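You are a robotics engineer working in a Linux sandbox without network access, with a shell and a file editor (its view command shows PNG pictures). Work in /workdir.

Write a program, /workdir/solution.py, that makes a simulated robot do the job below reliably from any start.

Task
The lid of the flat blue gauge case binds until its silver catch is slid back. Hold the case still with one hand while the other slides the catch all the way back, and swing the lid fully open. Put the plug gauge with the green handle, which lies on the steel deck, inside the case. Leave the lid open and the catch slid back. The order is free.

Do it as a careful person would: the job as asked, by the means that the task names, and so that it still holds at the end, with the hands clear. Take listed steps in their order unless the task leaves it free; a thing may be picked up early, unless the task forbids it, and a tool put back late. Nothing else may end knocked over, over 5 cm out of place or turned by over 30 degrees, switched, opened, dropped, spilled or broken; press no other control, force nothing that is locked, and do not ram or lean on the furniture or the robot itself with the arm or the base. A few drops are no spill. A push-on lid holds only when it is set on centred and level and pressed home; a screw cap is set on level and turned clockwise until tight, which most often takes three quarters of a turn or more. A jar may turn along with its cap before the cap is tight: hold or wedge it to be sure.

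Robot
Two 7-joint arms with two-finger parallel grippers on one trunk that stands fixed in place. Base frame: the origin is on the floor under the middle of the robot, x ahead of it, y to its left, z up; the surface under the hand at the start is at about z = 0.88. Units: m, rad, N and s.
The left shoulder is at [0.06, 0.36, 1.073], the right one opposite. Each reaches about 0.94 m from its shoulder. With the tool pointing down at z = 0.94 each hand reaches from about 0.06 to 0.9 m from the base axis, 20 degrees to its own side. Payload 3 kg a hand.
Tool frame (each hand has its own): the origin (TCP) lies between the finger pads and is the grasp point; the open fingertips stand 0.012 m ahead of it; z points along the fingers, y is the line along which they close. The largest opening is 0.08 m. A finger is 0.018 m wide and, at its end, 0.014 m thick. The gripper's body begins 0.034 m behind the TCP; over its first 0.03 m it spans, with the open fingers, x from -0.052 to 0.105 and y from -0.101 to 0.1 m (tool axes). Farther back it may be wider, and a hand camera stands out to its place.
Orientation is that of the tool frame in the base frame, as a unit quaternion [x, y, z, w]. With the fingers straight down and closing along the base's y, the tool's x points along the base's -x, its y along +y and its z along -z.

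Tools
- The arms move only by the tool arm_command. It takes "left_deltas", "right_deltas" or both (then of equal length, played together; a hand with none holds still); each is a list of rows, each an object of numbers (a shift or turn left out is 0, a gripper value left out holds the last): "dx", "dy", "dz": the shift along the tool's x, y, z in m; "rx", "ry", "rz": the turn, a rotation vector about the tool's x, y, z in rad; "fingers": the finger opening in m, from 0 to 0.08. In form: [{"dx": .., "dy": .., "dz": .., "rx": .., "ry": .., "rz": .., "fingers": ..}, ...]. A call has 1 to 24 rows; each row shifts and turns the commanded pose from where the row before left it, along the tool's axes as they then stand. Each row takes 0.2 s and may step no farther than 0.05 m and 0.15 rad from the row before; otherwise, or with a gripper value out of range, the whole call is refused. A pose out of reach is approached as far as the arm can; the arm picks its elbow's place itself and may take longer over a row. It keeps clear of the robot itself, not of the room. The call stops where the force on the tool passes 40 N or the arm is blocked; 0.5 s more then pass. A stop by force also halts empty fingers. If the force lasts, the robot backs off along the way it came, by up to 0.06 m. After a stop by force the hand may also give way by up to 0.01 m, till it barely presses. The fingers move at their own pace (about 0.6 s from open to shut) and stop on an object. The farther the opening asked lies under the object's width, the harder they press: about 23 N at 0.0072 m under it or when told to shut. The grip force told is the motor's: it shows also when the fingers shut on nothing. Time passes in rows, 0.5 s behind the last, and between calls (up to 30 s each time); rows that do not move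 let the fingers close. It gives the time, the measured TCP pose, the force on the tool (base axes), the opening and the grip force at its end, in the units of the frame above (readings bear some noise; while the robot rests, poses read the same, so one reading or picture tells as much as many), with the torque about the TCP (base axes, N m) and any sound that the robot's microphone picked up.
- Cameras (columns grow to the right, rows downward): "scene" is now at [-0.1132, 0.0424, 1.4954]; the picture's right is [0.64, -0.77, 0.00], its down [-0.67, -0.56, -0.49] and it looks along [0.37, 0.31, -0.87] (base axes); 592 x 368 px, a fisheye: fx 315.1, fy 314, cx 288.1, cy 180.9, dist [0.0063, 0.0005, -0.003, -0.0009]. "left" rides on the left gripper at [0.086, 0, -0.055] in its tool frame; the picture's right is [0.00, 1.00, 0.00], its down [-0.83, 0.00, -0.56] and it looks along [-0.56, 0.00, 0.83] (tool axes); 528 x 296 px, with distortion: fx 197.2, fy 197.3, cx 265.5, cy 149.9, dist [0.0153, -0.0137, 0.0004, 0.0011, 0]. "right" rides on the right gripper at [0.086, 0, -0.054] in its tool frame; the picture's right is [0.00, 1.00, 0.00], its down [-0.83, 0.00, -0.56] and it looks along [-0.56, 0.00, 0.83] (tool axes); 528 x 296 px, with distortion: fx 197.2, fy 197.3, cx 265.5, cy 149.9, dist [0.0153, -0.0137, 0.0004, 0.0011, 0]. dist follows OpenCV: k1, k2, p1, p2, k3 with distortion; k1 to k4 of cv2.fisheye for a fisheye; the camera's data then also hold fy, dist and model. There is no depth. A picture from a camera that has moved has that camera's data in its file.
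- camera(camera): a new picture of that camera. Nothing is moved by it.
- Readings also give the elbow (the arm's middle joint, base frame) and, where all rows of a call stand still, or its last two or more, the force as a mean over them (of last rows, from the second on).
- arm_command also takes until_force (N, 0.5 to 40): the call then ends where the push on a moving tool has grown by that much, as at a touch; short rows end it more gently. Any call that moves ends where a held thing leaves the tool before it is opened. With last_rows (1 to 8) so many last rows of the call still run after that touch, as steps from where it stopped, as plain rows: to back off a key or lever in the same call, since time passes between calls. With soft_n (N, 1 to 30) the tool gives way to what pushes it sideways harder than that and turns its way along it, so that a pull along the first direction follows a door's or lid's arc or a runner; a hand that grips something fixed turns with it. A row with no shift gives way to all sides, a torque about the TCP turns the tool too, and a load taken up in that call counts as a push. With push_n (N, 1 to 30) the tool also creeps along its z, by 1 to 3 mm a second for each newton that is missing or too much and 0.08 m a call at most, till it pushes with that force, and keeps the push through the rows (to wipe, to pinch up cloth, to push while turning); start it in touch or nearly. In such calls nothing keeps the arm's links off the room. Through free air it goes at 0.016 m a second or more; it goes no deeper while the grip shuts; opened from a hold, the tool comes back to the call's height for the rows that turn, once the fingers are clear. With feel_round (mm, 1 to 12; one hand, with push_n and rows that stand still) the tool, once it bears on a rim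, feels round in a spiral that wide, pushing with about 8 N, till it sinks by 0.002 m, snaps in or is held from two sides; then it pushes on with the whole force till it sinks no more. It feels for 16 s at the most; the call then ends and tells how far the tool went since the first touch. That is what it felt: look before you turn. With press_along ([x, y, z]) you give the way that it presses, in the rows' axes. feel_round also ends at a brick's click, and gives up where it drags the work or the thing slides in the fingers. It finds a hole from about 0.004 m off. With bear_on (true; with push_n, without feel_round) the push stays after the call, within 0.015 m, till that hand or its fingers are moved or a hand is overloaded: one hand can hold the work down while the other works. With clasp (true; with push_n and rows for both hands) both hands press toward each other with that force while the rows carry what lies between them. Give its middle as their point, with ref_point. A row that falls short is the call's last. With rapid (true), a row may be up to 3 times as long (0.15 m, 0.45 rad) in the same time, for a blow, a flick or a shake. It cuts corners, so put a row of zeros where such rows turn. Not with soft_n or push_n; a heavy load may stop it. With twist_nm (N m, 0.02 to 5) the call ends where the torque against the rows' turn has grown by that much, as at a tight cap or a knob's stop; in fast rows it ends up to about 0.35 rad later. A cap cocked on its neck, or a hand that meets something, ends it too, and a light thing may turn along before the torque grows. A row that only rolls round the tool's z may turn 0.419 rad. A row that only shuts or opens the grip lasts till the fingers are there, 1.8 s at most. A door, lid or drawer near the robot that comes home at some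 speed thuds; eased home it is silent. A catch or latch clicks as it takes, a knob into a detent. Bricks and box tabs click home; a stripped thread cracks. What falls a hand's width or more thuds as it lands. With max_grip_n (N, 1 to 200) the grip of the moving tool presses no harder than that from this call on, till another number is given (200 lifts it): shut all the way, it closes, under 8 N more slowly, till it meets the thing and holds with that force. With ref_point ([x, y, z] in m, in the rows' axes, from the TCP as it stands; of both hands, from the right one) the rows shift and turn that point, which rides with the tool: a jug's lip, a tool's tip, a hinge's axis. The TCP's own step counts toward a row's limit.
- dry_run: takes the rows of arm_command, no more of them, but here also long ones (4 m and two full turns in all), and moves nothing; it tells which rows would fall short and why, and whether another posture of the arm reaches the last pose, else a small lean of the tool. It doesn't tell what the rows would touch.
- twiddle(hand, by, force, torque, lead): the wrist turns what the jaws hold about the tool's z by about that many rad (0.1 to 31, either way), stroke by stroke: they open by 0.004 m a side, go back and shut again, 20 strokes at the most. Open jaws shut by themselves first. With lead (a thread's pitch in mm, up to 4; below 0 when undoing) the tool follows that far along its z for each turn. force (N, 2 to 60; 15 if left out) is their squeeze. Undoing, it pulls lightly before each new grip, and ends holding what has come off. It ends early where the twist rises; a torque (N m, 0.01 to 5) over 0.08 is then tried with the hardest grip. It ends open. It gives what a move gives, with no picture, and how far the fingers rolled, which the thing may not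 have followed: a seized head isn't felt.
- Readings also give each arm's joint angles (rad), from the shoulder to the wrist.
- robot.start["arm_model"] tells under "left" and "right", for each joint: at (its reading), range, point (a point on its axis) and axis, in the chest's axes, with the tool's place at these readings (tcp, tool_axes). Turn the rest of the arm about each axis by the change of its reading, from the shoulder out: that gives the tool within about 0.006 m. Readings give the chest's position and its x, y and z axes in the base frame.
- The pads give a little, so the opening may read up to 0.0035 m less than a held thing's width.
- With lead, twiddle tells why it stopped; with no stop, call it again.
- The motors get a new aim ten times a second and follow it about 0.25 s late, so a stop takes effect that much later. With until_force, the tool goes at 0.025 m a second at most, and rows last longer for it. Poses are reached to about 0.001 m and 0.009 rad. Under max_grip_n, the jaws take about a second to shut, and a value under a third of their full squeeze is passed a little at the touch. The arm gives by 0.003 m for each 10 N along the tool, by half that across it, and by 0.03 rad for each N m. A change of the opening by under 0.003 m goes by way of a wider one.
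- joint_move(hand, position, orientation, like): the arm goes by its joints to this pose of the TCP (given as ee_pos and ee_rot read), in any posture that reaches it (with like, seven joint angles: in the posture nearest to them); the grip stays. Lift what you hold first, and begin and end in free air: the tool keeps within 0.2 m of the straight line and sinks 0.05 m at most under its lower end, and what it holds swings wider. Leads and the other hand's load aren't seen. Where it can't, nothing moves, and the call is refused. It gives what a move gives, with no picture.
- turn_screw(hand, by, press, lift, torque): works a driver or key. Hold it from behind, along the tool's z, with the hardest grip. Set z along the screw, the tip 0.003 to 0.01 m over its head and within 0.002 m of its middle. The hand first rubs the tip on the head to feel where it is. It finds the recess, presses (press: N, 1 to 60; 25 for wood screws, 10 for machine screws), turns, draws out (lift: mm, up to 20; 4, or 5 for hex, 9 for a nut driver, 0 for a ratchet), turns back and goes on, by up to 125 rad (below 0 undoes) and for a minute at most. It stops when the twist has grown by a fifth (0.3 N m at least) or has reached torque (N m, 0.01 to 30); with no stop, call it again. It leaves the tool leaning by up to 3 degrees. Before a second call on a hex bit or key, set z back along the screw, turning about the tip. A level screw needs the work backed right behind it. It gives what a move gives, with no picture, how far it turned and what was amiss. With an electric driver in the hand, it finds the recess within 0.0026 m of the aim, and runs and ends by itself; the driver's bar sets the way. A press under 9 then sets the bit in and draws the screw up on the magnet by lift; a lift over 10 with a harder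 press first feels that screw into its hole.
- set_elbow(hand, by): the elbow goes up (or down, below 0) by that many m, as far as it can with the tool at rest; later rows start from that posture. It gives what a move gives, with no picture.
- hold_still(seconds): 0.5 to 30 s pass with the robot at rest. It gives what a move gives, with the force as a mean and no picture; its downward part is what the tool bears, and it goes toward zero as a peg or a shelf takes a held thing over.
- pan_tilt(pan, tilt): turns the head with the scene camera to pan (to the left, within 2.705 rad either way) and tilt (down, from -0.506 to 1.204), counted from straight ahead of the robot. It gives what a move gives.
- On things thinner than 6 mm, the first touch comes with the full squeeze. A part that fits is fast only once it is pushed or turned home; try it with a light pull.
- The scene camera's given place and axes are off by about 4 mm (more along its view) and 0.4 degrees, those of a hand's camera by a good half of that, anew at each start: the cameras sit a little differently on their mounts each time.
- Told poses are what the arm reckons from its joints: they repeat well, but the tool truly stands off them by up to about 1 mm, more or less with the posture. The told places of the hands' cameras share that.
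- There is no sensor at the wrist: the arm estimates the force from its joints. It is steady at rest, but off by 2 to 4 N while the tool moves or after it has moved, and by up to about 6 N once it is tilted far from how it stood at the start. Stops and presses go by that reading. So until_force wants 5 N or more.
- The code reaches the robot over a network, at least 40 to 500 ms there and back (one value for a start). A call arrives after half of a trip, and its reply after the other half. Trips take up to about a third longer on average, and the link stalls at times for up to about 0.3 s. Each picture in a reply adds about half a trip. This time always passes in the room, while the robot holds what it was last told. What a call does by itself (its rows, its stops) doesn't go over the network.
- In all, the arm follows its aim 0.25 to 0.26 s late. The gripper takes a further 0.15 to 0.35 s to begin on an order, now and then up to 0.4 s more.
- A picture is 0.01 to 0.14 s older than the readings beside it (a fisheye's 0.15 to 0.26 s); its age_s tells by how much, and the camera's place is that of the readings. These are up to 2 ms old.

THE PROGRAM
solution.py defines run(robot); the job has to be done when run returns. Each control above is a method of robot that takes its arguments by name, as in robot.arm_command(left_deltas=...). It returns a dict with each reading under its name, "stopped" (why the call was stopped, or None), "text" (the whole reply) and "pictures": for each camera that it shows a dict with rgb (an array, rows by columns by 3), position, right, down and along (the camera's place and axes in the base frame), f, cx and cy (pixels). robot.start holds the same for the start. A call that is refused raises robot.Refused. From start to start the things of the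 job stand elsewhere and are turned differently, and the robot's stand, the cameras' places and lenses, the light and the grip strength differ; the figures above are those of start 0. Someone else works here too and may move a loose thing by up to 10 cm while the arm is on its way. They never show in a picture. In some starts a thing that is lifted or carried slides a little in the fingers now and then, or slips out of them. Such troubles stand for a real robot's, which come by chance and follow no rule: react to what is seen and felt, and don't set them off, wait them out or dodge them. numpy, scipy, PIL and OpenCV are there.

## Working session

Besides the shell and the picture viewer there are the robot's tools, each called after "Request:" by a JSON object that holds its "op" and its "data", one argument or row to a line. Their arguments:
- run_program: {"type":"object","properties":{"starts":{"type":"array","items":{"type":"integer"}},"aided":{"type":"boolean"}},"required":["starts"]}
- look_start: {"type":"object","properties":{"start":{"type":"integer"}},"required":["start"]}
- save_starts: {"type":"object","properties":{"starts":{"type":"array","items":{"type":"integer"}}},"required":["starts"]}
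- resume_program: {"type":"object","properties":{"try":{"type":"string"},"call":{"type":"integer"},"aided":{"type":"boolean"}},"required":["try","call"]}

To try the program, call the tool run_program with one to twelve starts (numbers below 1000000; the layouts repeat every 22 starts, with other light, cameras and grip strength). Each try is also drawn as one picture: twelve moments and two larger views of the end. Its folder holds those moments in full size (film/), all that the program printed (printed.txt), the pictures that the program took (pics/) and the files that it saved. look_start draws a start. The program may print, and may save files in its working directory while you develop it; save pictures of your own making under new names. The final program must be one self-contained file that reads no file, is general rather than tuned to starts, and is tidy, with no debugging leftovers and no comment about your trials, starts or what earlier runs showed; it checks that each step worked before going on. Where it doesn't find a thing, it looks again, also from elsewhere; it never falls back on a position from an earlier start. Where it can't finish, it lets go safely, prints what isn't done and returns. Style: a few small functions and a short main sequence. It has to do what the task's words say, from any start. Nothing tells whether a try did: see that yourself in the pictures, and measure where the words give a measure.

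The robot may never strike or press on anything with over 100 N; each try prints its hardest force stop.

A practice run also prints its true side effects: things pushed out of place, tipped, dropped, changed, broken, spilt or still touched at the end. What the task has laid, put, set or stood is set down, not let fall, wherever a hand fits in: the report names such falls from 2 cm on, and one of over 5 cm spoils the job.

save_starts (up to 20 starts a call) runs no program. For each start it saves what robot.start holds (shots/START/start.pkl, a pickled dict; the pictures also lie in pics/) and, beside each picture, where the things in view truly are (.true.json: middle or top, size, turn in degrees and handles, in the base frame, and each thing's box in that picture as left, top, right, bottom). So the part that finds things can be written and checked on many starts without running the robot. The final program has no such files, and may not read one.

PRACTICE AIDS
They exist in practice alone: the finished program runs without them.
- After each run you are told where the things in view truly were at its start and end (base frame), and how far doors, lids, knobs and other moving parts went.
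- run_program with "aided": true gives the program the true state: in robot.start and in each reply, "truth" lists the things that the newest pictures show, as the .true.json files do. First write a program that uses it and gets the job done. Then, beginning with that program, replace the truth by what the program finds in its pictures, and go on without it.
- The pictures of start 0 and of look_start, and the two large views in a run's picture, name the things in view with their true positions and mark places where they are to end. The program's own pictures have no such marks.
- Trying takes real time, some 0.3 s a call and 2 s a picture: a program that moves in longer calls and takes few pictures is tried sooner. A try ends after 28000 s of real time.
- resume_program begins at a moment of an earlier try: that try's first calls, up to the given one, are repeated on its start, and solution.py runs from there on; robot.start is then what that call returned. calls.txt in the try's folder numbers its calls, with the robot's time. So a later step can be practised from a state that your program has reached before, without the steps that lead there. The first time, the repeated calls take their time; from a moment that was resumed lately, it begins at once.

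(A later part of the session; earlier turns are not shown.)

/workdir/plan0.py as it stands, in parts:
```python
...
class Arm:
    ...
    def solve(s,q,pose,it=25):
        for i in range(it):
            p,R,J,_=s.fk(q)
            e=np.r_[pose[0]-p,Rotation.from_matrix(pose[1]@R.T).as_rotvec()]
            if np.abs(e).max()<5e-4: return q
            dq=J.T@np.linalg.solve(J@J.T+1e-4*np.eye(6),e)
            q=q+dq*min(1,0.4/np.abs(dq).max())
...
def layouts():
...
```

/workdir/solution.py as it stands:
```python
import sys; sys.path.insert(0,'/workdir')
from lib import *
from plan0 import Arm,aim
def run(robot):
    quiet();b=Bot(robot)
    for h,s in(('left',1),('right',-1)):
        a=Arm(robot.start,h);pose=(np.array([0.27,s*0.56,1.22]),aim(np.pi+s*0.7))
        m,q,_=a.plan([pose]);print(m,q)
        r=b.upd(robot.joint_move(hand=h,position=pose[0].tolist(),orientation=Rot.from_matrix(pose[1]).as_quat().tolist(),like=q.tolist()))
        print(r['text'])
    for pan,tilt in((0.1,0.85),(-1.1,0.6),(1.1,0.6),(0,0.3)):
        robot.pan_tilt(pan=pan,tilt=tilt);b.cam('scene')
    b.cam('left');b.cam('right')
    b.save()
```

View /workdir/pics/v.png

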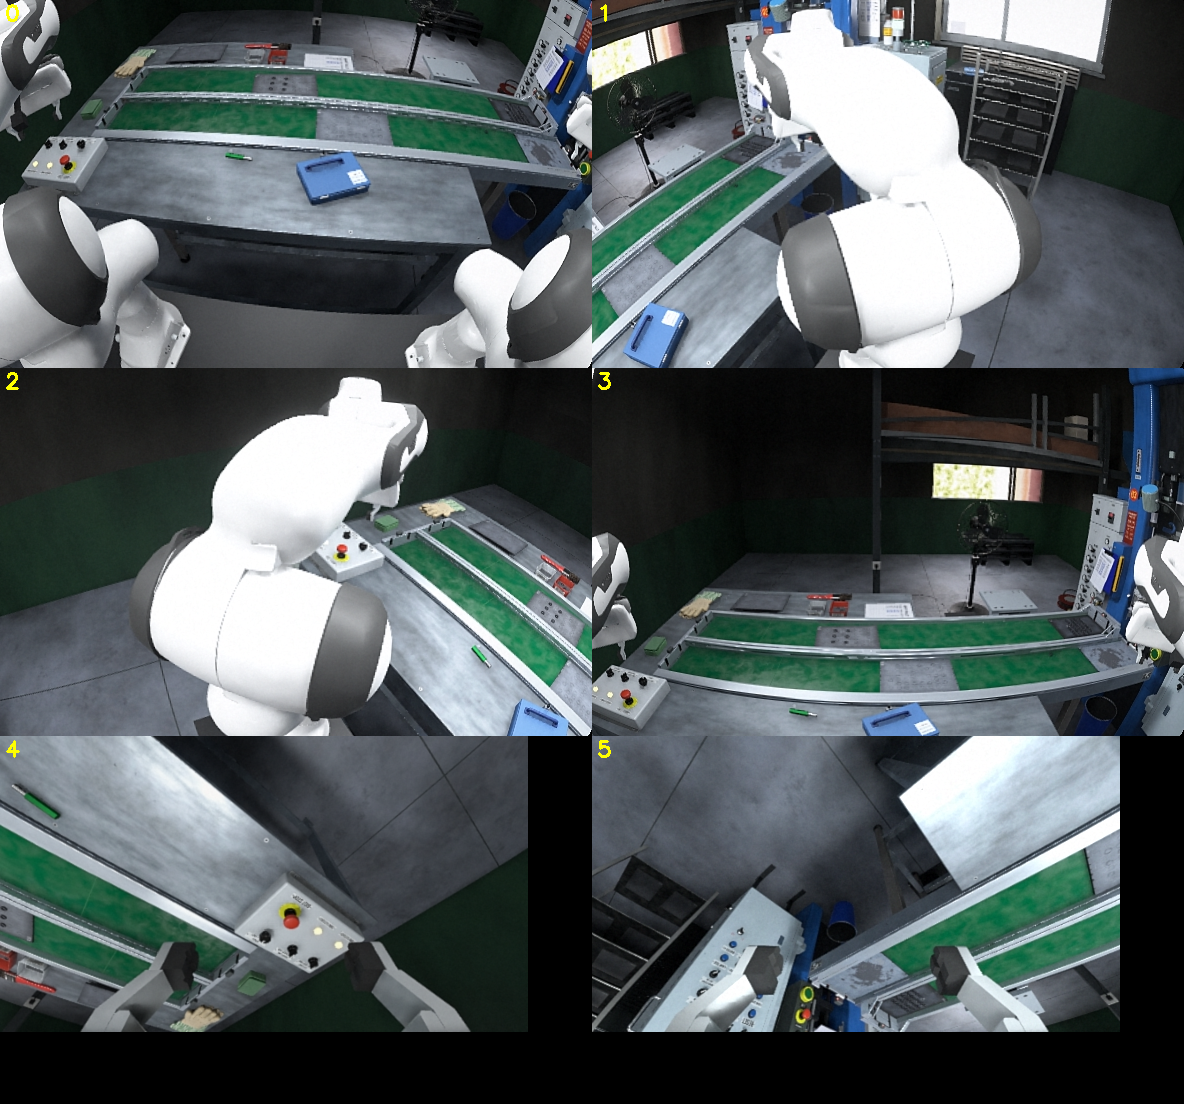

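```bash
mkdir -p /workdir/src; cd /workdir/src; cat > a_head.py <<'EOF'
"""Slide the gauge case's catch back, swing its lid open and lay the green plug gauge inside.

A place is (x, y, heading). The case's heading points from its hinge to its catch and a fourth
number is its lid's angle; the gauge's heading points from its handle to its tip.
A pose is (position, rotation matrix) of a tool, and a path is a list of poses.
"""
import itertools

import cv2
import numpy as np
from scipy.optimize import least_squares
from scipy.spatial.transform import Rotation

UP = np.array([0.0, 0.0, 1.0])
DECK = 0.88                     # height of the steel deck
RIM, TOP = 0.908, 0.918         # heights of the case's rim and of its shut lid
HINGE = -0.065                  # hinge and catch, ahead of the case's middle
CATCH = 0.069
TRAVEL = 0.022                  # the catch's way, to the case's right
OPEN = np.radians(105)          # the lid's stop
TIP = 0.012                     # fingertips, ahead of the TCP


class Trouble(Exception):
    """A step did not work out."""


# ---------------------------------------------------------------- geometry

def turn(axis, angle):
    return Rotation.from_euler(axis, angle).as_matrix()


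def at(place, points):
    """Base coordinates of points given ahead of and to the left of a place, and by height."""
    return np.asarray(points) @ turn("z", place[2]).T + [place[0], place[1], 0]


def on_lid(points, angle):
    """Where points of the shut lid are once it has swung by the angle."""
    hinge = np.array([HINGE, 0, RIM])
    return (np.asarray(points) - hinge) @ turn("y", angle) + hinge


def aim(heading, lean=0.0, roll=0.0):
    """Fingers down, the hand leaning toward the heading, its camera that way but for the roll."""
    return turn("ZYZ", [heading, lean, roll]) @ np.diag([1.0, -1.0, -1.0])


def raised(pose, height):
    return np.r_[pose[0][:2], height], pose[1]


def subdivide(path, step):
    """The path with poses put in, so that none is more than a row from the one before."""
    poses = [path[0]]
    for (p0, r0), (p1, r1) in zip(path, path[1:]):
        spin = Rotation.from_matrix(r0.T @ r1).as_rotvec()
        count = int(max(np.linalg.norm(p1 - p0) / step, np.linalg.norm(spin) / 0.14)) + 1
        poses += [(p0 + k * (p1 - p0), r0 @ Rotation.from_rotvec(k * spin).as_matrix())
                  for k in np.arange(1, count + 1) / count]
    return poses


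EOF
cat > b_arm.py <<'EOF'
# ---------------------------------------------------------------- arms

class Arm:
    """One arm with its gripper and camera."""

    def __init__(self, robot, side):
        self.robot, self.side, self.reply = robot, side, robot.start
        self.sign = 1 if side == "left" else -1
        self.model = {key: np.array(value) for key, value in robot.start["arm_model"][side].items()}
        self.chest = np.array(robot.start["chest position"])

    def read(self, name):
        return self.reply[f"{self.side}_{name}"]

    @property
    def pose(self):
        return np.array(self.read("ee_pos")), Rotation.from_quat(self.read("ee_rot")).as_matrix()

    def kinematics(self, joints):
        """The tool's position, rotation and Jacobian, and the joints' places."""
        model, rotation, shift, points, axes = self.model, np.eye(3), self.chest, [], []
        spins = Rotation.from_rotvec(model["axis"] * (joints - model["at"])[:, None]).as_matrix()
        for point, axis, spin in zip(model["point"], model["axis"], spins):
            points.append(rotation @ point + shift)
            axes.append(rotation @ axis)
            rotation = rotation @ spin
            shift = points[-1] - rotation @ point
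        tcp = rotation @ model["tcp"] + shift
        jacobian = np.hstack([np.cross(axes, tcp - points), axes]).T
        return tcp, rotation @ model["tool_axes"].T, jacobian, np.array(points)

    def track(self, joints, path):
        """The joint angles along a path, or None where it is out of reach."""
        angles = []
        for position, rotation in subdivide(path, 0.04):
            for _ in range(25):
                tcp, axes, jacobian, _ = self.kinematics(joints)
                error = np.r_[position - tcp, Rotation.from_matrix(rotation @ axes.T).as_rotvec()]
                if np.abs(error).max() < 1e-3:
                    break
                change = jacobian.T @ np.linalg.solve(jacobian @ jacobian.T + 1e-4 * np.eye(6), error)
                joints = joints + change / max(1, np.abs(change).max() / 0.4)
            else:
                return None
            angles.append(joints)
        return np.array(angles)

    def plan(self, path):
        """How freely the arm can follow a path (below 0: not at all), and its best posture to begin."""
        position, rotation = path[0]
        out = position - self.chest - self.model["point"][0]
        bearing = np.arctan2(out[1], out[0])
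        roll = self.sign * (np.arctan2(rotation[1, 0], rotation[0, 0]) - bearing - np.pi)
        low, high = self.model["range"].T
        best = (-1.0, None)
        for swivel in (0.0, 0.6, -0.6):
            seed = [-self.sign * bearing - swivel, 0.3, swivel, 1.8, 0, 1.5, (roll + 3.93) % (2 * np.pi) - 3.93]
            angles = self.track(np.array(seed), path)
            if angles is not None:
                stretch, bend = angles[:, 3].min() - 0.45, angles[:, 5].min() + 0.05
                ease = min((angles - low).min(), (high - angles).min(), stretch, bend, 0.5)
                best = max(best, (ease - 0.05 * abs(swivel), angles[0]), key=lambda option: option[0])
            if best[0] > 0.45:
                break
        return best

    def command(self, rows, **options):
        self.reply = self.robot.arm_command(**{f"{self.side}_deltas": rows}, **options)
        return not self.reply["stopped"]

    def follow(self, path, step=0.04, **options):
        """Move along a path; tell whether the hand got to its end."""
        poses, rows = subdivide([self.pose] + path, step), []
        for (p0, r0), (p1, r1) in zip(poses, poses[1:]):
            delta = np.r_[r0.T @ (p1 - p0), Rotation.from_matrix(r0.T @ r1).as_rotvec()]
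            rows.append(dict(zip(("dx", "dy", "dz", "rx", "ry", "rz"), delta.tolist())))
        done = all(self.command(rows[i:i + 24], **options) for i in range(0, len(rows), 24))
        return done and np.linalg.norm(self.pose[0] - path[-1][0]) < 0.01

    def move(self, path, step=0.04, **options):
        if not self.follow(path, step, **options):
            raise Trouble(f"the {self.side} hand did not get to where it was sent")

    def ease(self, pose):
        """Go the last bit slowly, ready to stop at a touch."""
        self.move([pose], 0.003, until_force=9)

    def grip(self, opening):
        """Set the fingers; tell how far apart they came to rest."""
        self.command([{"fingers": opening}, {}])
        return self.read("gripper_width")

    def rise(self, height):
        if self.pose[0][2] < height - 0.01:
            self.follow([raised(self.pose, height)])

    def begin(self, path):
        """Go through free air to a path's first pose, in the posture that suits the path."""
        ease, joints = self.plan(path)
        if ease < 0:
            raise Trouble(f"the {self.side} arm cannot reach its work")
        self.rise(min(path[0][0][2], 1.10))
        self.reply = self.robot.joint_move(hand=self.side, position=path[0][0].tolist(), like=joints.tolist(),
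                                           orientation=Rotation.from_matrix(path[0][1]).as_quat().tolist())
        if self.reply["stopped"]:
            raise Trouble(f"the {self.side} arm was stopped on its way")

    def park(self):
        position = np.array([0.34, 0.55 * self.sign, 1.22])
        if np.linalg.norm(self.pose[0] - position) > 0.01:
            self.begin([(position, aim(np.pi + 0.5 * self.sign))])

    def look(self):
        return self.robot.camera(camera=self.side)["pictures"][self.side]


EOF
cat > dev_truth.py <<'EOF'
# ---- truth stubs
TR={}
def t_case():
    c=TR['blue gauge case'];return np.r_[c['centre'][:2],np.radians(c['yaw']),np.radians(TR['gauge case lid']['now'])]
def t_gauge():
    g=TR['green plug gauge'];return np.r_[g['centre'][:2],np.radians(g['yaw']+90)]
EOF
cat > dev_wrap.py <<'EOF'


# ---- development wrapper
import pickle as _pickle, sys as _sys, traceback as _tb
_run = run
_VIEWS = []
class _Spy:
    def __init__(s, robot):
        s._r = robot; s.start = robot.start; s.Refused = robot.Refused; s.n = 0; s.t = 0
        s._truth(robot.start)
    def _truth(s, r):
        for t in r.get('truth', []): TR[t['name']] = t
    def __getattr__(s, name):
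        f = getattr(s._r, name)
        def call(**kw):
            s.n += 1
            who = [x.name for x in _tb.extract_stack()[:-1] if x.filename.endswith('solution.py') and x.name not in ('run', 'command', '<genexpr>')]
            try: r = f(**kw)
            except s._r.Refused as e:
                print(s.n, name, 'REFUSED', e); raise
            s._truth(r)
            if name == 'camera':
                T = {t['name']: t for t in r.get('truth', [])}
                _VIEWS.append(dict(r['pictures'][kw['camera']], cam=kw['camera'], truth=dict(TR), seen=list(T), who=who, n=s.n))
                c, k, l, g, d = (T.get(x) for x in ('blue gauge case', 'gauge case catch', 'gauge case lid', 'green plug gauge', 'red plug gauge'))
                print(s.n, 'PIC', len(_VIEWS) - 1, kw['camera'], '/'.join(who), *(['case', c['centre'], c['yaw'], c['tilt']] if c else []), *(['catch', k['now']] if k else []), *(['lid', l['now']] if l else []), *(['green', g['centre'], g['yaw'], g['tilt']] if g else []), *(['red', d['centre'], d['yaw']] if d else []))
            else:
                h = kw.get('hand') or ('left' if 'left_deltas' in kw else 'right')
                extra = [l[-160:] for l in r['text'].split('\n') if 'heard' in l or 'reach' in l]
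                print(s.n, r['time_s'], name[:5], h[0], '/'.join(who), r[h + '_ee_pos'], 'F', r[h + '_force'], 'w', r[h + '_gripper_width'], r[h + '_grasp_force'], 'q', np.round(r[h + '_joint angles'], 1).tolist(), ('STOP ' + r['stopped'][:90]) if r['stopped'] else '', *extra)
            return r
        return call
def run(robot):
    out = _sys.stdout
    _sys.stdout = open('log.txt', 'w', buffering=1)
    try: _run(_Spy(robot))
    finally:
        _pickle.dump(_VIEWS, open('views.pkl', 'wb'))
        _sys.stdout = out
        print(''.join(l for l in open('log.txt') if l[0] not in '0123456789#' or 'STOP' in l or 'heard' in l or 'REFUSED' in l)[:1500])
EOF
cat > d_job.py <<'EOF'
# ---------------------------------------------------------------- the hands' ways

def fingertips(point, rotation):
    """The pose that puts the shut fingers' lowest edge at a point's height, their middle over it."""
    drop = np.abs(rotation[2, :2]) @ [0.009, 0.014]
    return point + drop * UP - TIP * rotation[:, 2], rotation


def hold_path(case, side):
    """Down onto the back of the lid, leaning away from the catch and, if asked, to one side."""
    rotation = aim(case[2] + np.pi + side, 0.3 + 0.15 * abs(side), -side)
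    touch = fingertips(at(case, [-0.035, -0.05 * side, TOP]), rotation)
    return [raised(touch, 1.05), touch]


def catch_path(case):
    """Down around the catch's tab, leaning away from the case, and along the catch's way."""
    rotation = aim(case[2], 0.26)
    shut, back = (fingertips(at(case, [CATCH, y, TOP + 0.002]), rotation) for y in (0, -TRAVEL - 0.0015))
    return [raised(shut, 1.05), shut, back]


def lid_path(case, roll):
    """One slanted finger pad goes under the lid's tongue, carries it up and pushes the lid home."""
    lean, opening = 0.56, 0.07
    rotation = aim(case[2], lean, roll)
    to_tcp = -opening / 2 * aim(case[2], lean)[:, 0] - TIP * rotation[:, 2]
    path = []
    for angle in range(0, 115, 6):
        edge = [np.interp(angle, [0, 30, 58, 75], [0.0642, 0.0611, 0.06, 0.05]), 0.003,
                np.interp(angle, [0, 30, 58], [RIM - 0.0046, RIM - 0.0012, RIM])]
        path.append((at(case, on_lid(edge, np.radians(angle))) + to_tcp, rotation))
    before = (path[0][0] + 0.012 * turn("z", case[2])[:, 0], rotation)
    return [raised(before, 1.05), before] + path


def bed(case, side):
    """The gauge's place in the case: aslant behind the red gauge, where a hand clears the lid."""
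    return np.r_[at(case, [-0.01, 0.04 * side, 0])[:2], case[2] + 0.54 * side]


def carry_path(gauge, flip, case, side):
    """Down to the gauge, over to the case and down into it."""
    pick = (np.r_[gauge[:2], DECK + TIP + 0.002], aim(gauge[2] + flip))
    place = bed(case, side)
    lay = (np.r_[place[:2], DECK + TIP + 0.0055], aim(place[2]))
    return [raised(pick, 1.10), pick, raised(pick, 1.07), raised(lay, 1.07), lay]


# ---------------------------------------------------------------- the job

class Job:
    def __init__(self, robot):
        self.robot = robot
        self.arms = [Arm(robot, "left"), Arm(robot, "right")]
        self.case = self.gauge = None

    def survey(self):
        for arm in self.arms:
            arm.park()
        self.robot.pan_tilt(pan=0.1, tilt=0.85)
        self.robot.camera(camera="scene")
        self.case, self.gauge = t_case(), t_gauge()

    def see_case(self, arm):
        arm.look()
        case, before = t_case(), self.case
        self.case = case
        if np.linalg.norm(case[:2] - before[:2]) > 0.02:
            raise Trouble("the case has been moved")

    def see_gauge(self, arm):
        arm.look()
        gauge, before = t_gauge(), self.gauge
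        self.gauge = gauge
        if np.linalg.norm(gauge[:2] - before[:2]) > 0.02:
            raise Trouble("the gauge has been moved")

    def share_work(self):
        """Which arm holds, from which side, and which slides, with room between their wrists."""
        options = []
        for (holder, slider), side in itertools.product(itertools.permutations(self.arms), (0, 1, -1)):
            plans = [holder.plan(hold_path(self.case, side)), slider.plan(catch_path(self.case))]
            ease = min(plan[0] for plan in plans)
            if ease >= 0:
                a, b = (np.linspace(*arm.kinematics(plan[1])[3][3:5], 12) for arm, plan in zip((holder, slider), plans))
                room = np.linalg.norm(a[:, None] - b, axis=2).min()
                options.append((min(ease, 3 * (room - 0.17)) - 0.1 * abs(side), holder, side, slider))
        if not options:
            raise Trouble("the case is out of reach of both hands together")
        return max(options, key=lambda option: option[0])[1:]

    def slide_catch(self):
        holder, side, slider = self.share_work()
        holder.grip(0)
        holder.begin(hold_path(self.case, side))
        self.see_case(holder)
        holder.move([raised(hold_path(self.case, side)[1], 0.97)])
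        self.see_case(holder)
        touch = hold_path(self.case, side)[1]
        holder.move([raised(touch, touch[0][2] + 0.015)])
        holder.ease(raised(touch, touch[0][2] + 0.002))
        holder.command([{}] * 6, push_n=18, bear_on=True, press_along=(touch[1].T @ -UP).tolist())
        print("# hold err", holder.pose[0] - touch[0])
        slider.grip(0.025)
        slider.begin(catch_path(self.case))
        self.see_case(slider)
        _, shut, back = catch_path(self.case)
        slider.move([raised(shut, shut[0][2] + 0.02)])
        self.see_case(slider)
        slider.ease(shut)
        slider.grip(0)
        self.see_case(slider)
        slider.move([back], 0.002)
        self.see_case(slider)
        slider.grip(0.025)
        slider.rise(0.97)
        self.see_case(slider)
        slider.rise(1.05)
        self.see_case(slider)
        slider.park()
        holder.park()

    def open_lid(self):
        arm, roll = max(itertools.product(self.arms, (np.pi / 2, -np.pi / 2)),
                        key=lambda way: way[0].plan(lid_path(self.case, way[1]))[0])
        arm.grip(0.07)
        arm.begin(lid_path(self.case, roll))
        self.see_case(arm)
        arm.move([raised(lid_path(self.case, roll)[1], 0.975)])
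        self.see_case(arm)
        _, before, under, *swing = lid_path(self.case, roll)
        arm.move([raised(before, before[0][2] + 0.012)])
        arm.ease(before)
        arm.move([under], 0.004)
        arm.move(swing)
        self.see_case(arm)
        position, rotation = swing[-1]
        ahead = turn("z", self.case[2])[:, 0]
        arm.move([(position + 0.012 * ahead, rotation)], 0.003)
        arm.move([(position + 0.012 * ahead - 0.07 * rotation[:, 2], rotation)])
        self.see_case(arm)
        arm.park()

    def stow_gauge(self):
        ways = itertools.product(self.arms, (0, np.pi), (1, -1))
        arm, flip, side = max(ways, key=lambda way: way[0].plan(carry_path(self.gauge, way[1], self.case, way[2]))[0])
        arm.grip(0.03)
        arm.begin(carry_path(self.gauge, flip, self.case, side))
        self.see_gauge(arm)
        arm.move([raised(carry_path(self.gauge, flip, self.case, side)[1], 0.94)])
        self.see_gauge(arm)
        _, pick, up, over, _ = carry_path(self.gauge, flip, self.case, side)
        arm.move([raised(pick, 0.918)])
        arm.ease(pick)
        arm.grip(0)
        arm.move([raised(pick, 0.93)])
        arm.look()
        arm.move([up, over])
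        self.see_case(arm)
        lay = carry_path(self.gauge, flip, self.case, side)[-1]
        arm.move([raised(lay, 0.95)])
        self.see_case(arm)
        arm.move([raised(lay, 0.925)])
        arm.ease(lay)
        arm.look()
        arm.grip(0.02)
        arm.rise(0.97)
        self.see_case(arm)
        arm.rise(1.07)
        self.see_case(arm)
        arm.park()


def run(robot):
    job = Job(robot)
    for step in (job.slide_catch, job.open_lid, job.stow_gauge):
        for _ in range(2):
            try:
                job.survey()
                step()
                break
            except (Trouble, robot.Refused) as trouble:
                print(f"{step.__name__}: {trouble}")
        else:
            break
    job.survey()
EOF
cat > build.sh <<'EOF'
#!/bin/bash
cd /workdir/src
cat a_head.py b_arm.py $(ls c_vis.py 2>/dev/null) dev_truth.py d_job.py dev_wrap.py > ../solution.py
python3 -c "import ast;ast.parse(open('../solution.py').read())"
EOF
chmod +x build.sh; ./build.sh
```

```text
(no output)
```

Request:
{"op": "run_program", "data": {
  "starts": [20],
  "aided": true
}}

```text
start 20: the program ran to its end; ended at 49 s after 32 calls; force stops 0; side effects: none; picture: runs/015_start20/film.png
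truly, at the start (base frame, m): blue gauge case middle [0.444, -0.129, 0.894], turned 178.0 degrees; gauge case catch middle [0.374, -0.126, 0.905], slid to 0.0 (shut 0.0, open 0.022); gauge case lid middle [0.443, -0.13, 0.913], turned to -0.0 degrees (shut 0.0, open 105.0); green plug gauge middle [0.47, 0.136, 0.887], turned -138.0 degrees; empty graphite tray middle [0.718, -0.22, 0.883], turned -180.0 degrees
truly, at the end (base frame, m): blue gauge case middle [0.446, -0.131, 0.894], turned 178.0 degrees; gauge case catch middle [0.376, -0.128, 0.905], slid to 0.0 (shut 0.0, open 0.022); gauge case lid middle [0.444, -0.132, 0.913], turned to -0.0 degrees (shut 0.0, open 105.0); green plug gauge middle [0.47, 0.136, 0.887], turned -138.0 degrees; belt emergency stop middle [0.405, 0.64, 0.961], slid to 0.0 (shut 0.0, open 0.008); belt speed dial middle [0.495, 0.64, 0.946], turned to 0.0 degrees (shut -90.0, open 90.0); right lane switch middle [0.495, 0.735, 0.943], turned to 0.0 degrees (shut -45.0, open 45.0); left lane switch middle [0.495, 0.815, 0.943], turned to 0.0 degrees (shut -45.0, open 45.0)
truly, parts that move: gauge case catch slides from 0 (shut) to 22 (open) mm: 0 at the start, 0 to 0 on the way, 0 at the end; gauge case lid turns from 0 (shut) to 105 (open) degrees: -0 at the start, -0 to -0 on the way, -0 at the end; belt emergency stop slides from 0 (shut) to 8 (open) mm: 0 at the start, 0 to 0 on the way, 0 at the end; belt speed dial turns from -90 (shut) to 90 (open) degrees: 0 at the start, 0 to 0 on the way, 0 at the end; right lane switch turns from -45 (shut) to 45 (open) degrees: 0 at the start, 0 to 0 on the way, 0 at the end; left lane switch turns from -45 (shut) to 45 (open) degrees: 0 at the start, 0 to 0 on the way, 0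 at the end
14 joint_move REFUSED it found no way there; nothing moved
slide_catch: it found no way there; nothing moved
28 joint_move REFUSED it found no way there; nothing moved
slide_catch: it found no way there; nothing moved
```

```bash
cd /workdir; cat runs/015_start20/log.txt
```

```text
1 2.5 joint l survey/park/begin [0.3394, 0.5501, 1.2204] F [0.0, 2.8, 0.6] w 0.0799 0.0 q [-0.6, -0.7, -0.0, 2.3, -0.0, 1.5, -0.1] 
2 4.4 joint r survey/park/begin [0.3399, -0.5502, 1.2199] F [-1.2, -0.1, 0.8] w 0.0799 0.0 q [-0.6, -0.7, -0.0, 2.3, -0.0, 1.5, -0.1] 
3 5.9 pan_t r survey [0.34, -0.5502, 1.2199] F [-1.5, -0.5, 0.8] w 0.0799 0.0 q [-0.6, -0.7, -0.0, 2.3, -0.0, 1.5, -0.1] 
4 PIC 0 scene survey case [0.444, -0.129, 0.894] 178.0 0 catch 0.0 lid -0.0 green [0.47, 0.136, 0.887] -138.0 0
5 8.3 arm_c l slide_catch/grip [0.3398, 0.5501, 1.22] F [-3.2, -0.1, -0.9] w 0.0 28.2 q [-0.6, -0.7, -0.0, 2.3, -0.0, 1.5, -0.1] 
6 12.4 joint l slide_catch/begin [0.4822, -0.1308, 1.0502] F [-2.1, 2.1, 0.4] w 0.0 28.3 q [0.8, 0.5, 0.1, 1.4, 0.2, 1.4, -2.4] 
7 PIC 1 left slide_catch/see_case/look case [0.444, -0.129, 0.894] 178.0 0 catch 0.0 lid -0.0 green [0.47, 0.136, 0.887] -138.0 0
8 14.1 arm_c l slide_catch/move/follow [0.4829, -0.1297, 0.9697] F [-1.1, 2.7, -0.4] w 0.0 28.5 q [0.7, 0.5, 0.1, 1.6, 0.2, 1.3, -2.4] 
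9 PIC 2 left slide_catch/see_case/look case [0.444, -0.129, 0.894] 178.0 0 catch 0.0 lid -0.0 green [0.47, 0.136, 0.887] -138.0 0
10 15.4 arm_c l slide_catch/move/follow [0.4824, -0.1307, 0.9477] F [-1.9, 2.3, -0.8] w 0.0 27.9 q [0.7, 0.6, 0.1, 1.6, 0.2, 1.2, -2.4] 
11 17.1 arm_c l slide_catch/ease/move/follow [0.4823, -0.13, 0.9334] F [-2.6, 1.5, 0.3] w 0.0 28.2 q [0.7, 0.6, 0.1, 1.6, 0.2, 1.2, -2.4] 
12 19.1 arm_c l slide_catch [0.4833, -0.131, 0.9301] F [-5.3, 4.8, 17.0] w 0.0 28.1 q [0.7, 0.6, 0.1, 1.6, 0.2, 1.2, -2.4] 
# hold err [ 0.00077724 -0.00065476 -0.00202372]
13 20.6 arm_c r slide_catch/grip [0.3396, -0.5498, 1.2202] F [-2.5, 1.2, 0.3] w 0.0251 0.0 q [-0.6, -0.7, -0.0, 2.3, -0.0, 1.5, -0.1] 
14 joint_move REFUSED it found no way there; nothing moved
slide_catch: it found no way there; nothing moved
15 22.6 arm_c l survey/park/begin/rise/follow [0.4834, -0.1301, 1.0913] F [-3.4, 2.2, -0.1] w 0.0 28.5 q [0.7, 0.5, 0.1, 1.4, 0.2, 1.5, -2.4] 
16 26.6 joint l survey/park/begin [0.34, 0.5497, 1.2203] F [-2.0, -1.2, 0.8] w 0.0 28.2 q [-0.6, -0.7, -0.0, 2.3, -0.0, 1.5, -0.1] 
17 27.9 pan_t r survey [0.34, -0.55, 1.22] F [-1.2, -1.2, 2.3] w 0.0251 0.0 q [-0.6, -0.7, -0.0, 2.3, -0.0, 1.5, -0.1] 
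18 PIC 3 scene survey case [0.445, -0.13, 0.894] 178.0 0 catch 0.0 lid -0.0 green [0.47, 0.136, 0.887] -138.0 0
19 29.5 arm_c l slide_catch/grip [0.3401, 0.5497, 1.2203] F [-2.7, 1.1, 1.0] w 0.0 27.7 q [-0.6, -0.7, -0.0, 2.3, -0.0, 1.5, -0.1] 
20 33.6 joint l slide_catch/begin [0.4836, -0.1317, 1.0505] F [-1.3, 4.8, 0.0] w 0.0 28.3 q [0.8, 0.5, 0.1, 1.4, 0.2, 1.5, -2.4] 
21 PIC 4 left slide_catch/see_case/look case [0.445, -0.13, 0.894] 178.0 0 catch 0.0 lid -0.0 green [0.47, 0.136, 0.887] -138.0 0
22 35.2 arm_c l slide_catch/move/follow [0.4835, -0.1311, 0.9697] F [-3.8, 1.7, 0.6] w 0.0 28.9 q [0.7, 0.5, 0.1, 1.6, 0.2, 1.3, -2.4] 
23 PIC 5 left slide_catch/see_case/look case [0.445, -0.13, 0.894] 178.0 0 catch 0.0 lid -0.0 green [0.47, 0.136, 0.887] -138.0 0
24 36.7 arm_c l slide_catch/move/follow [0.4837, -0.1312, 0.9475] F [-1.9, 1.8, 1.8] w 0.0 28.1 q [0.7, 0.6, 0.1, 1.6, 0.2, 1.2, -2.4] 
25 38.4 arm_c l slide_catch/ease/move/follow [0.4836, -0.1314, 0.9335] F [-3.0, 1.1, 0.0] w 0.0 28.5 q [0.7, 0.6, 0.1, 1.6, 0.2, 1.2, -2.4] 
26 40.4 arm_c l slide_catch [0.484, -0.1321, 0.9301] F [-7.0, 7.1, 18.4] w 0.0 28.7 q [0.7, 0.6, 0.1, 1.6, 0.2, 1.2, -2.4] 
# hold err [ 0.00047724 -0.00075476 -0.00202372]
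27 41.5 arm_c r slide_catch/grip [0.3396, -0.5498, 1.2202] F [-1.4, -0.1, 0.0] w 0.0251 0.1 q [-0.6, -0.7, -0.0, 2.3, -0.0, 1.5, -0.1] 
28 joint_move REFUSED it found no way there; nothing moved
slide_catch: it found no way there; nothing moved
29 43.5 arm_c l survey/park/begin/rise/follow [0.4843, -0.1317, 1.0904] F [-1.8, 2.6, -0.6] w 0.0 28.3 q [0.7, 0.5, 0.1, 1.3, 0.2, 1.6, -2.4] 
30 47.5 joint l survey/park/begin [0.34, 0.5502, 1.2199] F [-1.8, 2.1, -1.2] w 0.0 28.4 q [-0.6, -0.7, -0.0, 2.3, -0.0, 1.5, -0.1] 
31 48.7 pan_t r survey [0.34, -0.55, 1.22] F [-1.3, 0.3, 2.5] w 0.0251 0.0 q [-0.6, -0.7, -0.0, 2.3, -0.0, 1.5, -0.1] 
32 PIC 6 scene survey case [0.446, -0.131, 0.894] 178.0 0 catch 0.0 lid -0.0 green [0.47, 0.136, 0.887] -138.0 0
```

View /workdir/runs/015_start20/film.png

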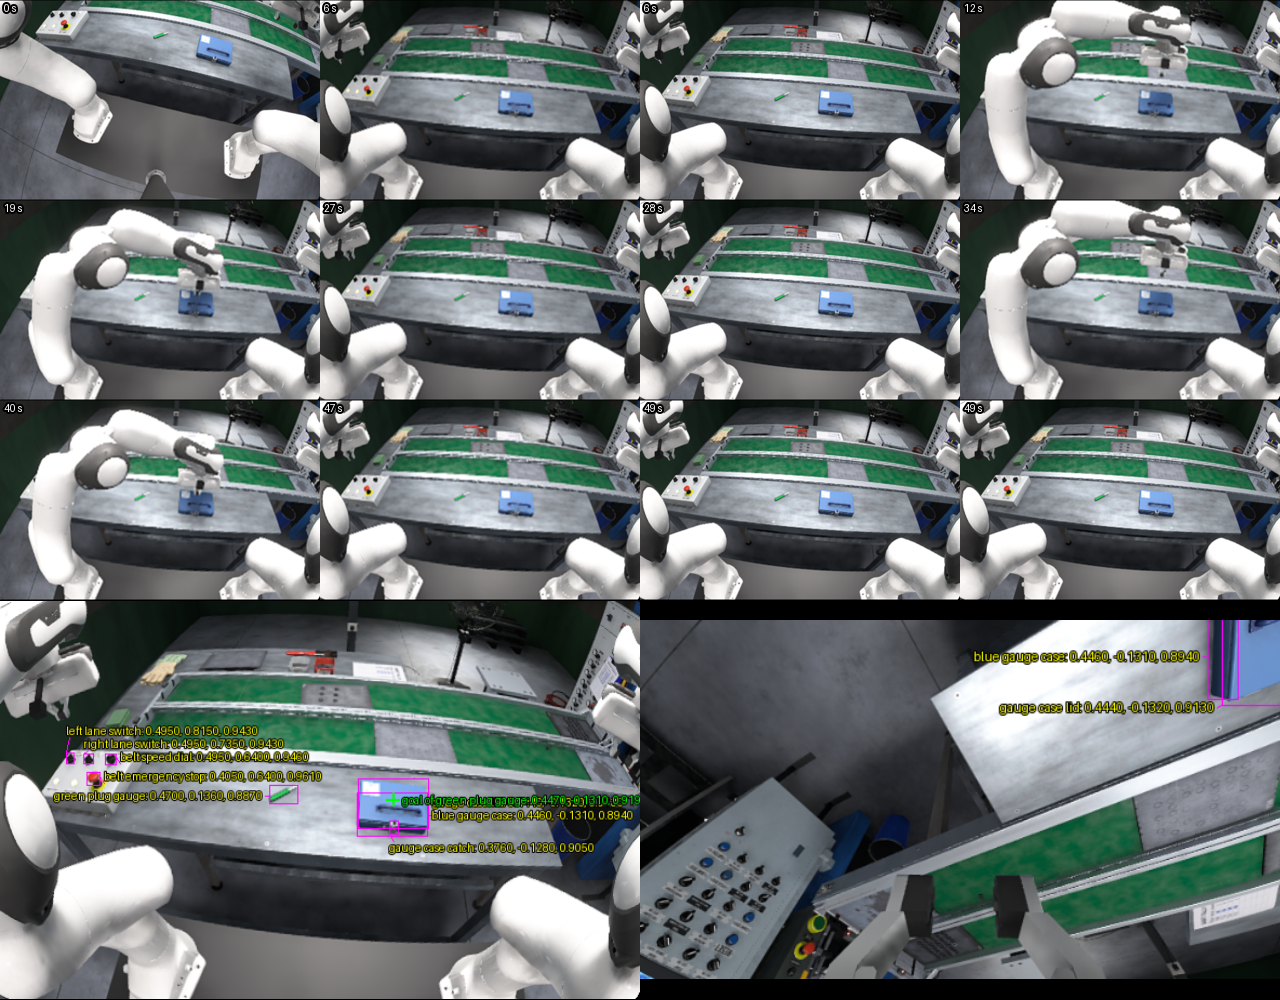

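```bash
cd /workdir; cat src/a_head.py src/b_arm.py src/dev_truth.py src/d_job.py > solution.py; cat >> solution.py <<'EOF'
def dry(arm,path):
    rows=[];poses=[arm.pose]+path
    for (p0,r0),(p1,r1) in zip(poses,poses[1:]):
        d=np.r_[r0.T@(p1-p0),Rotation.from_matrix(r0.T@r1).as_rotvec()]
        rows.append(dict(zip(("dx", "dy", "dz", "rx", "ry", "rz"), d.tolist())))
    r=arm.robot.dry_run(**{arm.side+'_deltas':rows})
    return {k:v for k,v in r.items() if k not in('pictures','text','truth','stopped','time_s')}
def run(robot):
    import pickle
    st=pickle.load(open('/workdir/shots/20/start.pkl','rb'))
    print(list(robot.start))
    robot.start.setdefault('arm_model',st['arm_model'])
    L,R=Arm(robot,'left'),Arm(robot,'right')
    case=np.array([0.444,-0.129,np.radians(178),0])
    for lean in (0.26,0.45):
      for z in (1.05,0.98,0.936):
        rot=aim(case[2],lean);p=raised(fingertips(at(case,[CATCH,0,TOP]),rot),z)
        out=(p[0]+[-0.1,-0.15,0],rot)
        print(lean,z,dry(R,[out,p]))
EOF
```

```text
(no output)
```

Request:
{"op": "resume_program", "data": {
  "try": "015_start20",
  "call": 13,
  "aided": true
}}

```text
start 20: the program ran to its end; ended at 22 s after 6 calls; force stops 0; side effects: gauge case lid is still touched; picture: runs/016_start20/film.png
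truly, at the start (base frame, m): blue gauge case middle [0.444, -0.129, 0.894], turned 178.0 degrees; gauge case catch middle [0.374, -0.126, 0.905], slid to 0.0 (shut 0.0, open 0.022); gauge case lid middle [0.443, -0.13, 0.913], turned to -0.0 degrees (shut 0.0, open 105.0); green plug gauge middle [0.47, 0.136, 0.887], turned -138.0 degrees; empty graphite tray middle [0.718, -0.22, 0.883], turned -180.0 degrees
truly, at the end (base frame, m): blue gauge case middle [0.445, -0.13, 0.894], turned 178.0 degrees; gauge case catch middle [0.375, -0.127, 0.905], slid to 0.0 (shut 0.0, open 0.022); gauge case lid middle [0.444, -0.131, 0.913], turned to -0.0 degrees (shut 0.0, open 105.0); green plug gauge middle [0.47, 0.136, 0.887], turned -138.0 degrees; empty graphite tray middle [0.718, -0.22, 0.883], turned -180.0 degrees
truly, parts that move: gauge case catch slides from 0 (shut) to 22 (open) mm: 0 at the start, 0 to 0 on the way, 0 at the end; gauge case lid turns from 0 (shut) to 105 (open) degrees: -0 at the start, -0 to -0 on the way, -0 at the end; belt emergency stop slides from 0 (shut) to 8 (open) mm: 0 at the start, 0 to 0 on the way, 0 at the end; belt speed dial turns from -90 (shut) to 90 (open) degrees: 0 at the start, 0 to 0 on the way, 0 at the end; right lane switch turns from -45 (shut) to 45 (open) degrees: 0 at the start, 0 to 0 on the way, 0 at the end; left lane switch turns from -45 (shut) to 45 (open) degrees: 0 at the start, 0 to 0 on the way, 0 at the end
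['stopped', 'text', 'time_s', 'left_ee_pos', 'left_ee_rot', 'left_force', 'left_mean force', 'left_still pressing with', 'left_moment', 'left_gripper_width', 'left_grasp_force', 'left_joint angles', 'left_elbow', 'right_ee_pos', 'right_ee_rot', 'right_force', 'right_mean force', 'right_moment', 'right_gripper_width', 'right_grasp_force', 'right_joint angles', 'right_elbow', "right joints allow a turn about the tool's z of", 'chest position', 'chest axes', 'head pan, tilt', 'truth', 'pictures', 'arm_model']
0.26 1.05 {'right hand would fall short': 'row 2 (row 2: the arm would meet the other arm; short by 0.044 m and 0.0 rad; no clear posture reaches the last pose from here; it does with the tool turned by [-0.017, -0.524, 0.0] rad about the base axes)'}
0.26 0.98 {'right hand would fall short': 'row 1, 2 (row 1: joint 2, 4 at its end (1 is at the shoulder); short by 0.093 m and 0.14 rad; no clear posture reaches the last pose from here; it does with the tool turned by [0.244, 0.0, 0.07] rad about the base axes)'}
0.26 0.936 {'right hand would fall short': 'row 1, 2 (row 1: joint 2, 4 at its end (1 is at the shoulder); short by 0.131 m and 0.175 rad; another posture of the arm reaches the last pose)'}
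0.45 1.05 {'right hand would fall short': 'row 1, 2 (row 1: joint 2, 4 at its end (1 is at the shoulder); short by 0.074 m and 0.14 rad; no clear posture reaches the last pose from here; it does with the tool turned by [0.157, -0.192, 0.087] rad about the base axes)'}
0.45 0.98 {'right hand would fall short': 'row 1, 2 (row 1: joint 2, 4 at its end (1 is at the shoulder); short by 0.131 m and 0.227 rad; another posture of the arm reaches the last pose)'}
0.45 0.936 {'right hand would fall short': 'row 1, 2 (row 1: joint 2, 4 at its end (1 is at the shoulder); short by 0.164 m and 0.262 rad; another posture of the arm reaches the last pose)'}
```

```bash
cd /workdir; cat > guard.py <<'EOF'
import pickle,types
exec(open('src/a_head.py').read());exec(open('src/b_arm.py').read());exec(open('src/d_job.py').read())
np.set_printoptions(precision=3,suppress=True,linewidth=170)
st=pickle.load(open('shots/20/start.pkl','rb'));rob=types.SimpleNamespace(start=st)
L,R=Arm(rob,'left'),Arm(rob,'right')
def spheres(arm,q):
    tcp,rot,J,P=arm.kinematics(q);side=-J[3:,5]*arm.sign
    S=[(np.linspace(P[3],P[4],8),0.06,'fore'),(np.linspace(P[4]+0.07*side,(P[3]+P[4])/2+0.07*side,5),0.055,'plate'),
       (tcp+np.outer(np.linspace(-0.13,-0.26,4),rot[:,2]),0.05,'l7'),(tcp-0.07*rot[:,2]+np.outer(np.linspace(-0.08,0.08,5),rot[:,1]),0.04,'hand')]
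    return S
def room(a,qa,b,qb):
    return min((round(np.linalg.norm(A[:,None]-B,axis=2).min()-ra-rb,3),na,nb) for A,ra,na in spheres(a,qa) for B,rb,nb in spheres(b,qb))
if __name__=='__main__':
    case=np.array([0.444,-0.129,np.radians(178),0])
    ph=hold_path(case,0);qh=L.track(L.plan(ph)[1],ph)[-1];print(qh,L.kinematics(qh)[2][3:,5])
    for lean in (0.26,0.45):
      for z in (1.05,0.98,0.936):
        rot=aim(case[2],lean);p=raised(fingertips(at(case,[CATCH,0,TOP]),rot),z)
        e,q=R.plan([p]);print(lean,z,round(e,2),q,room(L,qh,R,q),R.kinematics(q)[2][3:,5])
    p=raised(fingertips(at(case,[CATCH,0,TOP]),aim(case[2],0.26)),1.05);d=np.array([-0.1,-0.15,0]);p=(p[0]+0.044*d/np.linalg.norm(d),p[1])
    e,q=R.plan([p]);print(room(L,qh,R,q))
EOF
python3 guard.py
```

```text
[ 0.794  0.568  0.012  1.591  0.215  1.208 -2.471] [ 0.621  0.762 -0.184]
0.26 1.05 0.3 [ 1.23  -0.64  -0.518  2.705 -0.629  0.919  1.175] (np.float64(-0.032), 'plate', 'l7') [-0.878  0.416 -0.237]
0.26 0.98 0.21 [ 1.182 -0.479 -0.548  2.794 -0.689  0.674  1.223] (np.float64(-0.02), 'plate', 'l7') [-0.896  0.372 -0.242]
0.26 0.936 0.18 [ 1.153 -0.335 -0.56   2.825 -0.734  0.502  1.267] (np.float64(-0.012), 'plate', 'l7') [-0.912  0.33  -0.245]
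0.45 1.05 0.22 [ 1.189 -0.68  -0.455  2.783 -0.856  0.846  1.359] (np.float64(-0.013), 'plate', 'l7') [-0.873  0.24  -0.424]
0.45 0.98 0.16 [ 1.11  -0.493 -0.466  2.85  -0.99   0.603  1.492] (np.float64(0.012), 'plate', 'l7') [-0.894  0.11  -0.434]
0.45 0.936 0.15 [ 1.048 -0.331 -0.451  2.854 -1.126  0.446  1.634] (np.float64(0.028), 'plate', 'l7') [-0.9   -0.032 -0.434]
(np.float64(-0.002), 'plate', 'hand')
```

```bash
cd /workdir; python3 -c "
import cv2
a=cv2.imread('runs/015_start20/film/04_19s.png');b=cv2.imread('runs/012_start20/film/00_26s.png')
import numpy as np
cv2.imwrite('pics/v.png',np.hstack([a,b]))"; ls runs/015_start20/film
```

```text
00_0s.png
01_6s.png
02_6s.png
03_12s.png
04_19s.png
05_27s.png
06_28s.png
07_34s.png
08_40s.png
09_47s.png
10_49s.png
11_49s.png
```

View /workdir/pics/v.png

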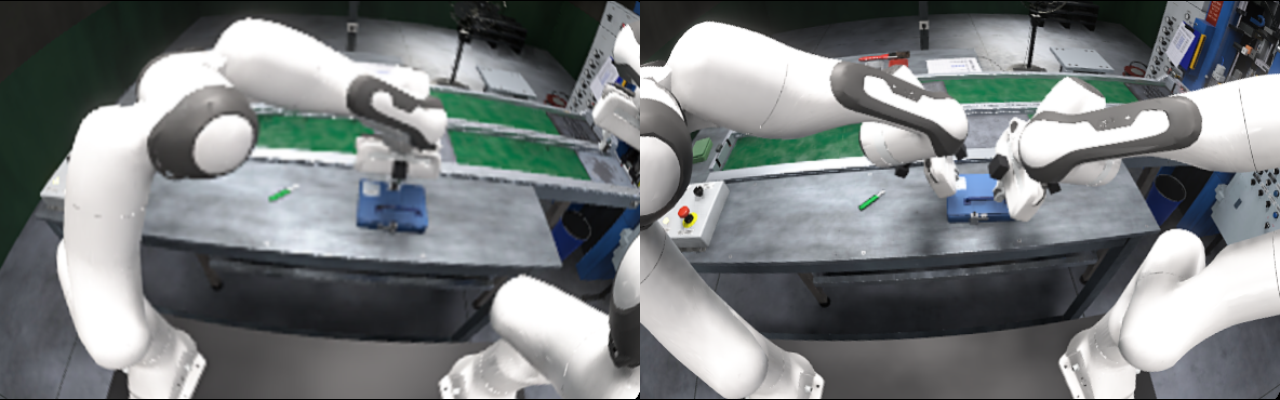

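```bash
cd /workdir; cat > guard2.py <<'EOF'
from guard import *
from plan0 import layouts
def back(pose,d): return pose[0]-d*pose[1][:,2],pose[1]
def hp(case,side,lean):
    r=aim(case[2]+np.pi+side,lean,-side);t=fingertips(at(case,[-0.04,-0.05*side,TOP]),r);return [back(t,0.11),t]
def cp(case,lean):
    r=aim(case[2],lean);a,b=(fingertips(at(case,[CATCH,y,TOP+0.002]),r) for y in(0,-0.0235));return [back(a,0.1),a,b]
def best(c):
    opts=[]
    for ho,sl in((L,R),(R,L)):
        S={}
        for l in(0.26,0.42):
            p=cp(c,l);e,q=sl.plan(p)
            if e>=0: S[l]=(e,sl.track(q,p))
        for side in(0,0.8,-0.8):
          for hl in (0.35,0.55):
            p=hp(c,side,hl);e,q=ho.plan(p)
            if e<0: continue
            qh=ho.track(q,p)[-1]
            for l,(e2,Q) in S.items():
                r=min(room(ho,qh,sl,x) for x in Q[[0,-1]])
                opts.append((round(min(e,e2,8*r[0]),2),ho.side[0],side,hl,l,round(e,2),round(e2,2),r))
    return sorted(opts)[::-1]
if __name__=='__main__':
  for i,(c,g) in enumerate(layouts()):
    o=best(c);f=lambda x:' '.join(str(v) if not isinstance(v,tuple) else f'{v[0]}' for v in x)
    print(i,round(np.degrees(c[2])),f(o[0]),' || .55/.26:',*[f(x) for x in o if x[3]==0.55 and x[4]==0.26][:1],' || .55/.42:',*[f(x) for x in o if x[3]==0.55 and x[4]==0.42][:1])
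EOF
time python3 guard2.py
```

```text
0 -106 0.46 l 0 0.55 0.26 0.5 0.46 0.087  || .55/.26: 0.46 l 0 0.55 0.26 0.5 0.46 0.087  || .55/.42: 0.35 l 0 0.55 0.42 0.5 0.35 0.1
1 8 0.15 r 0 0.55 0.26 0.15 0.37 0.038  || .55/.26: 0.15 r 0 0.55 0.26 0.15 0.37 0.038  || .55/.42: 0.11 l -0.8 0.55 0.42 0.11 0.5 0.065
2 -165 0.15 l 0.8 0.55 0.26 0.5 0.15 0.056  || .55/.26: 0.15 l 0.8 0.55 0.26 0.5 0.15 0.056  || .55/.42: 0.07 r -0.8 0.55 0.42 0.34 0.47 0.009
3 101 0.5 r 0.8 0.55 0.26 0.5 0.5 0.079  || .55/.26: 0.5 r 0.8 0.55 0.26 0.5 0.5 0.079  || .55/.42: 0.4 r 0.8 0.55 0.42 0.5 0.4 0.091
4 143 0.45 r 0 0.55 0.26 0.5 0.45 0.065  || .55/.26: 0.45 r 0 0.55 0.26 0.5 0.45 0.065  || .55/.42: 0.23 r 0 0.55 0.42 0.5 0.23 0.1
5 113 0.45 r 0.8 0.55 0.26 0.5 0.45 0.079  || .55/.26: 0.45 r 0.8 0.55 0.26 0.5 0.45 0.079  || .55/.42: 0.31 r 0.8 0.55 0.42 0.5 0.31 0.091
6 121 0.5 r 0 0.55 0.26 0.5 0.5 0.081  || .55/.26: 0.5 r 0 0.55 0.26 0.5 0.5 0.081  || .55/.42: 0.37 r 0.8 0.55 0.42 0.5 0.37 0.076
7 -179 0.34 l 0.8 0.55 0.42 0.5 0.34 0.055  || .55/.26: 0.27 l 0.8 0.55 0.26 0.5 0.46 0.034  || .55/.42: 0.34 l 0.8 0.55 0.42 0.5 0.34 0.055
8 -129 0.47 l 0 0.55 0.26 0.5 0.47 0.064  || .55/.26: 0.47 l 0 0.55 0.26 0.5 0.47 0.064  || .55/.42: 0.26 l 0 0.55 0.42 0.5 0.26 0.104
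9 114 0.49 r 0 0.55 0.26 0.5 0.49 0.087  || .55/.26: 0.49 r 0 0.55 0.26 0.5 0.49 0.087  || .55/.42: 0.32 r 0.8 0.55 0.42 0.5 0.32 0.091
10 35 0.48 r -0.8 0.55 0.42 0.48 0.5 0.06  || .55/.26: 0.26 r 0.8 0.55 0.26 0.4 0.5 0.033  || .55/.42: 0.48 r -0.8 0.55 0.42 0.48 0.5 0.06
11 108 0.5 r 0.8 0.55 0.26 0.5 0.5 0.079  || .55/.26: 0.5 r 0.8 0.55 0.26 0.5 0.5 0.079  || .55/.42: 0.44 r 0.8 0.55 0.42 0.5 0.44 0.074
12 135 0.43 r -0.8 0.55 0.42 0.43 0.5 0.07  || .55/.26: 0.25 r -0.8 0.55 0.26 0.43 0.5 0.031  || .55/.42: 0.43 r -0.8 0.55 0.42 0.43 0.5 0.07
13 -2 0.36 l 0 0.55 0.42 0.42 0.5 0.045  || .55/.26: 0.22 l 0 0.55 0.26 0.42 0.5 0.028  || .55/.42: 0.36 l 0 0.55 0.42 0.42 0.5 0.045
14 84 0.5 r 0.8 0.55 0.42 0.5 0.5 0.091  || .55/.26: 0.5 r 0.8 0.55 0.26 0.5 0.5 0.079  || .55/.42: 0.5 r 0.8 0.55 0.42 0.5 0.5 0.091
15 -154 0.14 l 0.8 0.55 0.26 0.5 0.14 0.025  || .55/.26: 0.14 l 0.8 0.55 0.26 0.5 0.14 0.025  || .55/.42: 0.07 l 0.8 0.55 0.42 0.5 0.07 0.028
16 23 0.37 r 0.8 0.35 0.42 0.37 0.5 0.066  || .55/.26: 0.21 r 0.8 0.55 0.26 0.28 0.5 0.026  || .55/.42: 0.28 r 0.8 0.55 0.42 0.28 0.5 0.056
17 -158 0.14 l 0.8 0.55 0.26 0.5 0.14 0.057  || .55/.26: 0.14 l 0.8 0.55 0.26 0.5 0.14 0.057  || .55/.42: 0.1 r -0.8 0.55 0.42 0.34 0.33 0.013
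18 83 0.5 r 0.8 0.55 0.42 0.5 0.5 0.086  || .55/.26: 0.5 r 0.8 0.55 0.26 0.5 0.5 0.079  || .55/.42: 0.5 r 0.8 0.55 0.42 0.5 0.5 0.086
19 -4 0.38 l 0 0.55 0.42 0.47 0.5 0.047  || .55/.26: 0.22 l 0 0.55 0.26 0.47 0.5 0.028  || .55/.42: 0.38 l 0 0.55 0.42 0.47 0.5 0.047
20 178 0.47 r -0.8 0.55 0.42 0.47 0.5 0.061  || .55/.26: 0.22 r -0.8 0.55 0.26 0.47 0.5 0.027  || .55/.42: 0.47 r -0.8 0.55 0.42 0.47 0.5 0.061
21 82 0.5 r 0.8 0.55 0.42 0.5 0.5 0.09  || .55/.26: 0.5 r 0.8 0.55 0.26 0.5 0.5 0.074  || .55/.42: 0.5 r 0.8 0.55 0.42 0.5 0.5 0.09
real	0m5.712s
user	0m5.645s
sys	0m0.120s
```

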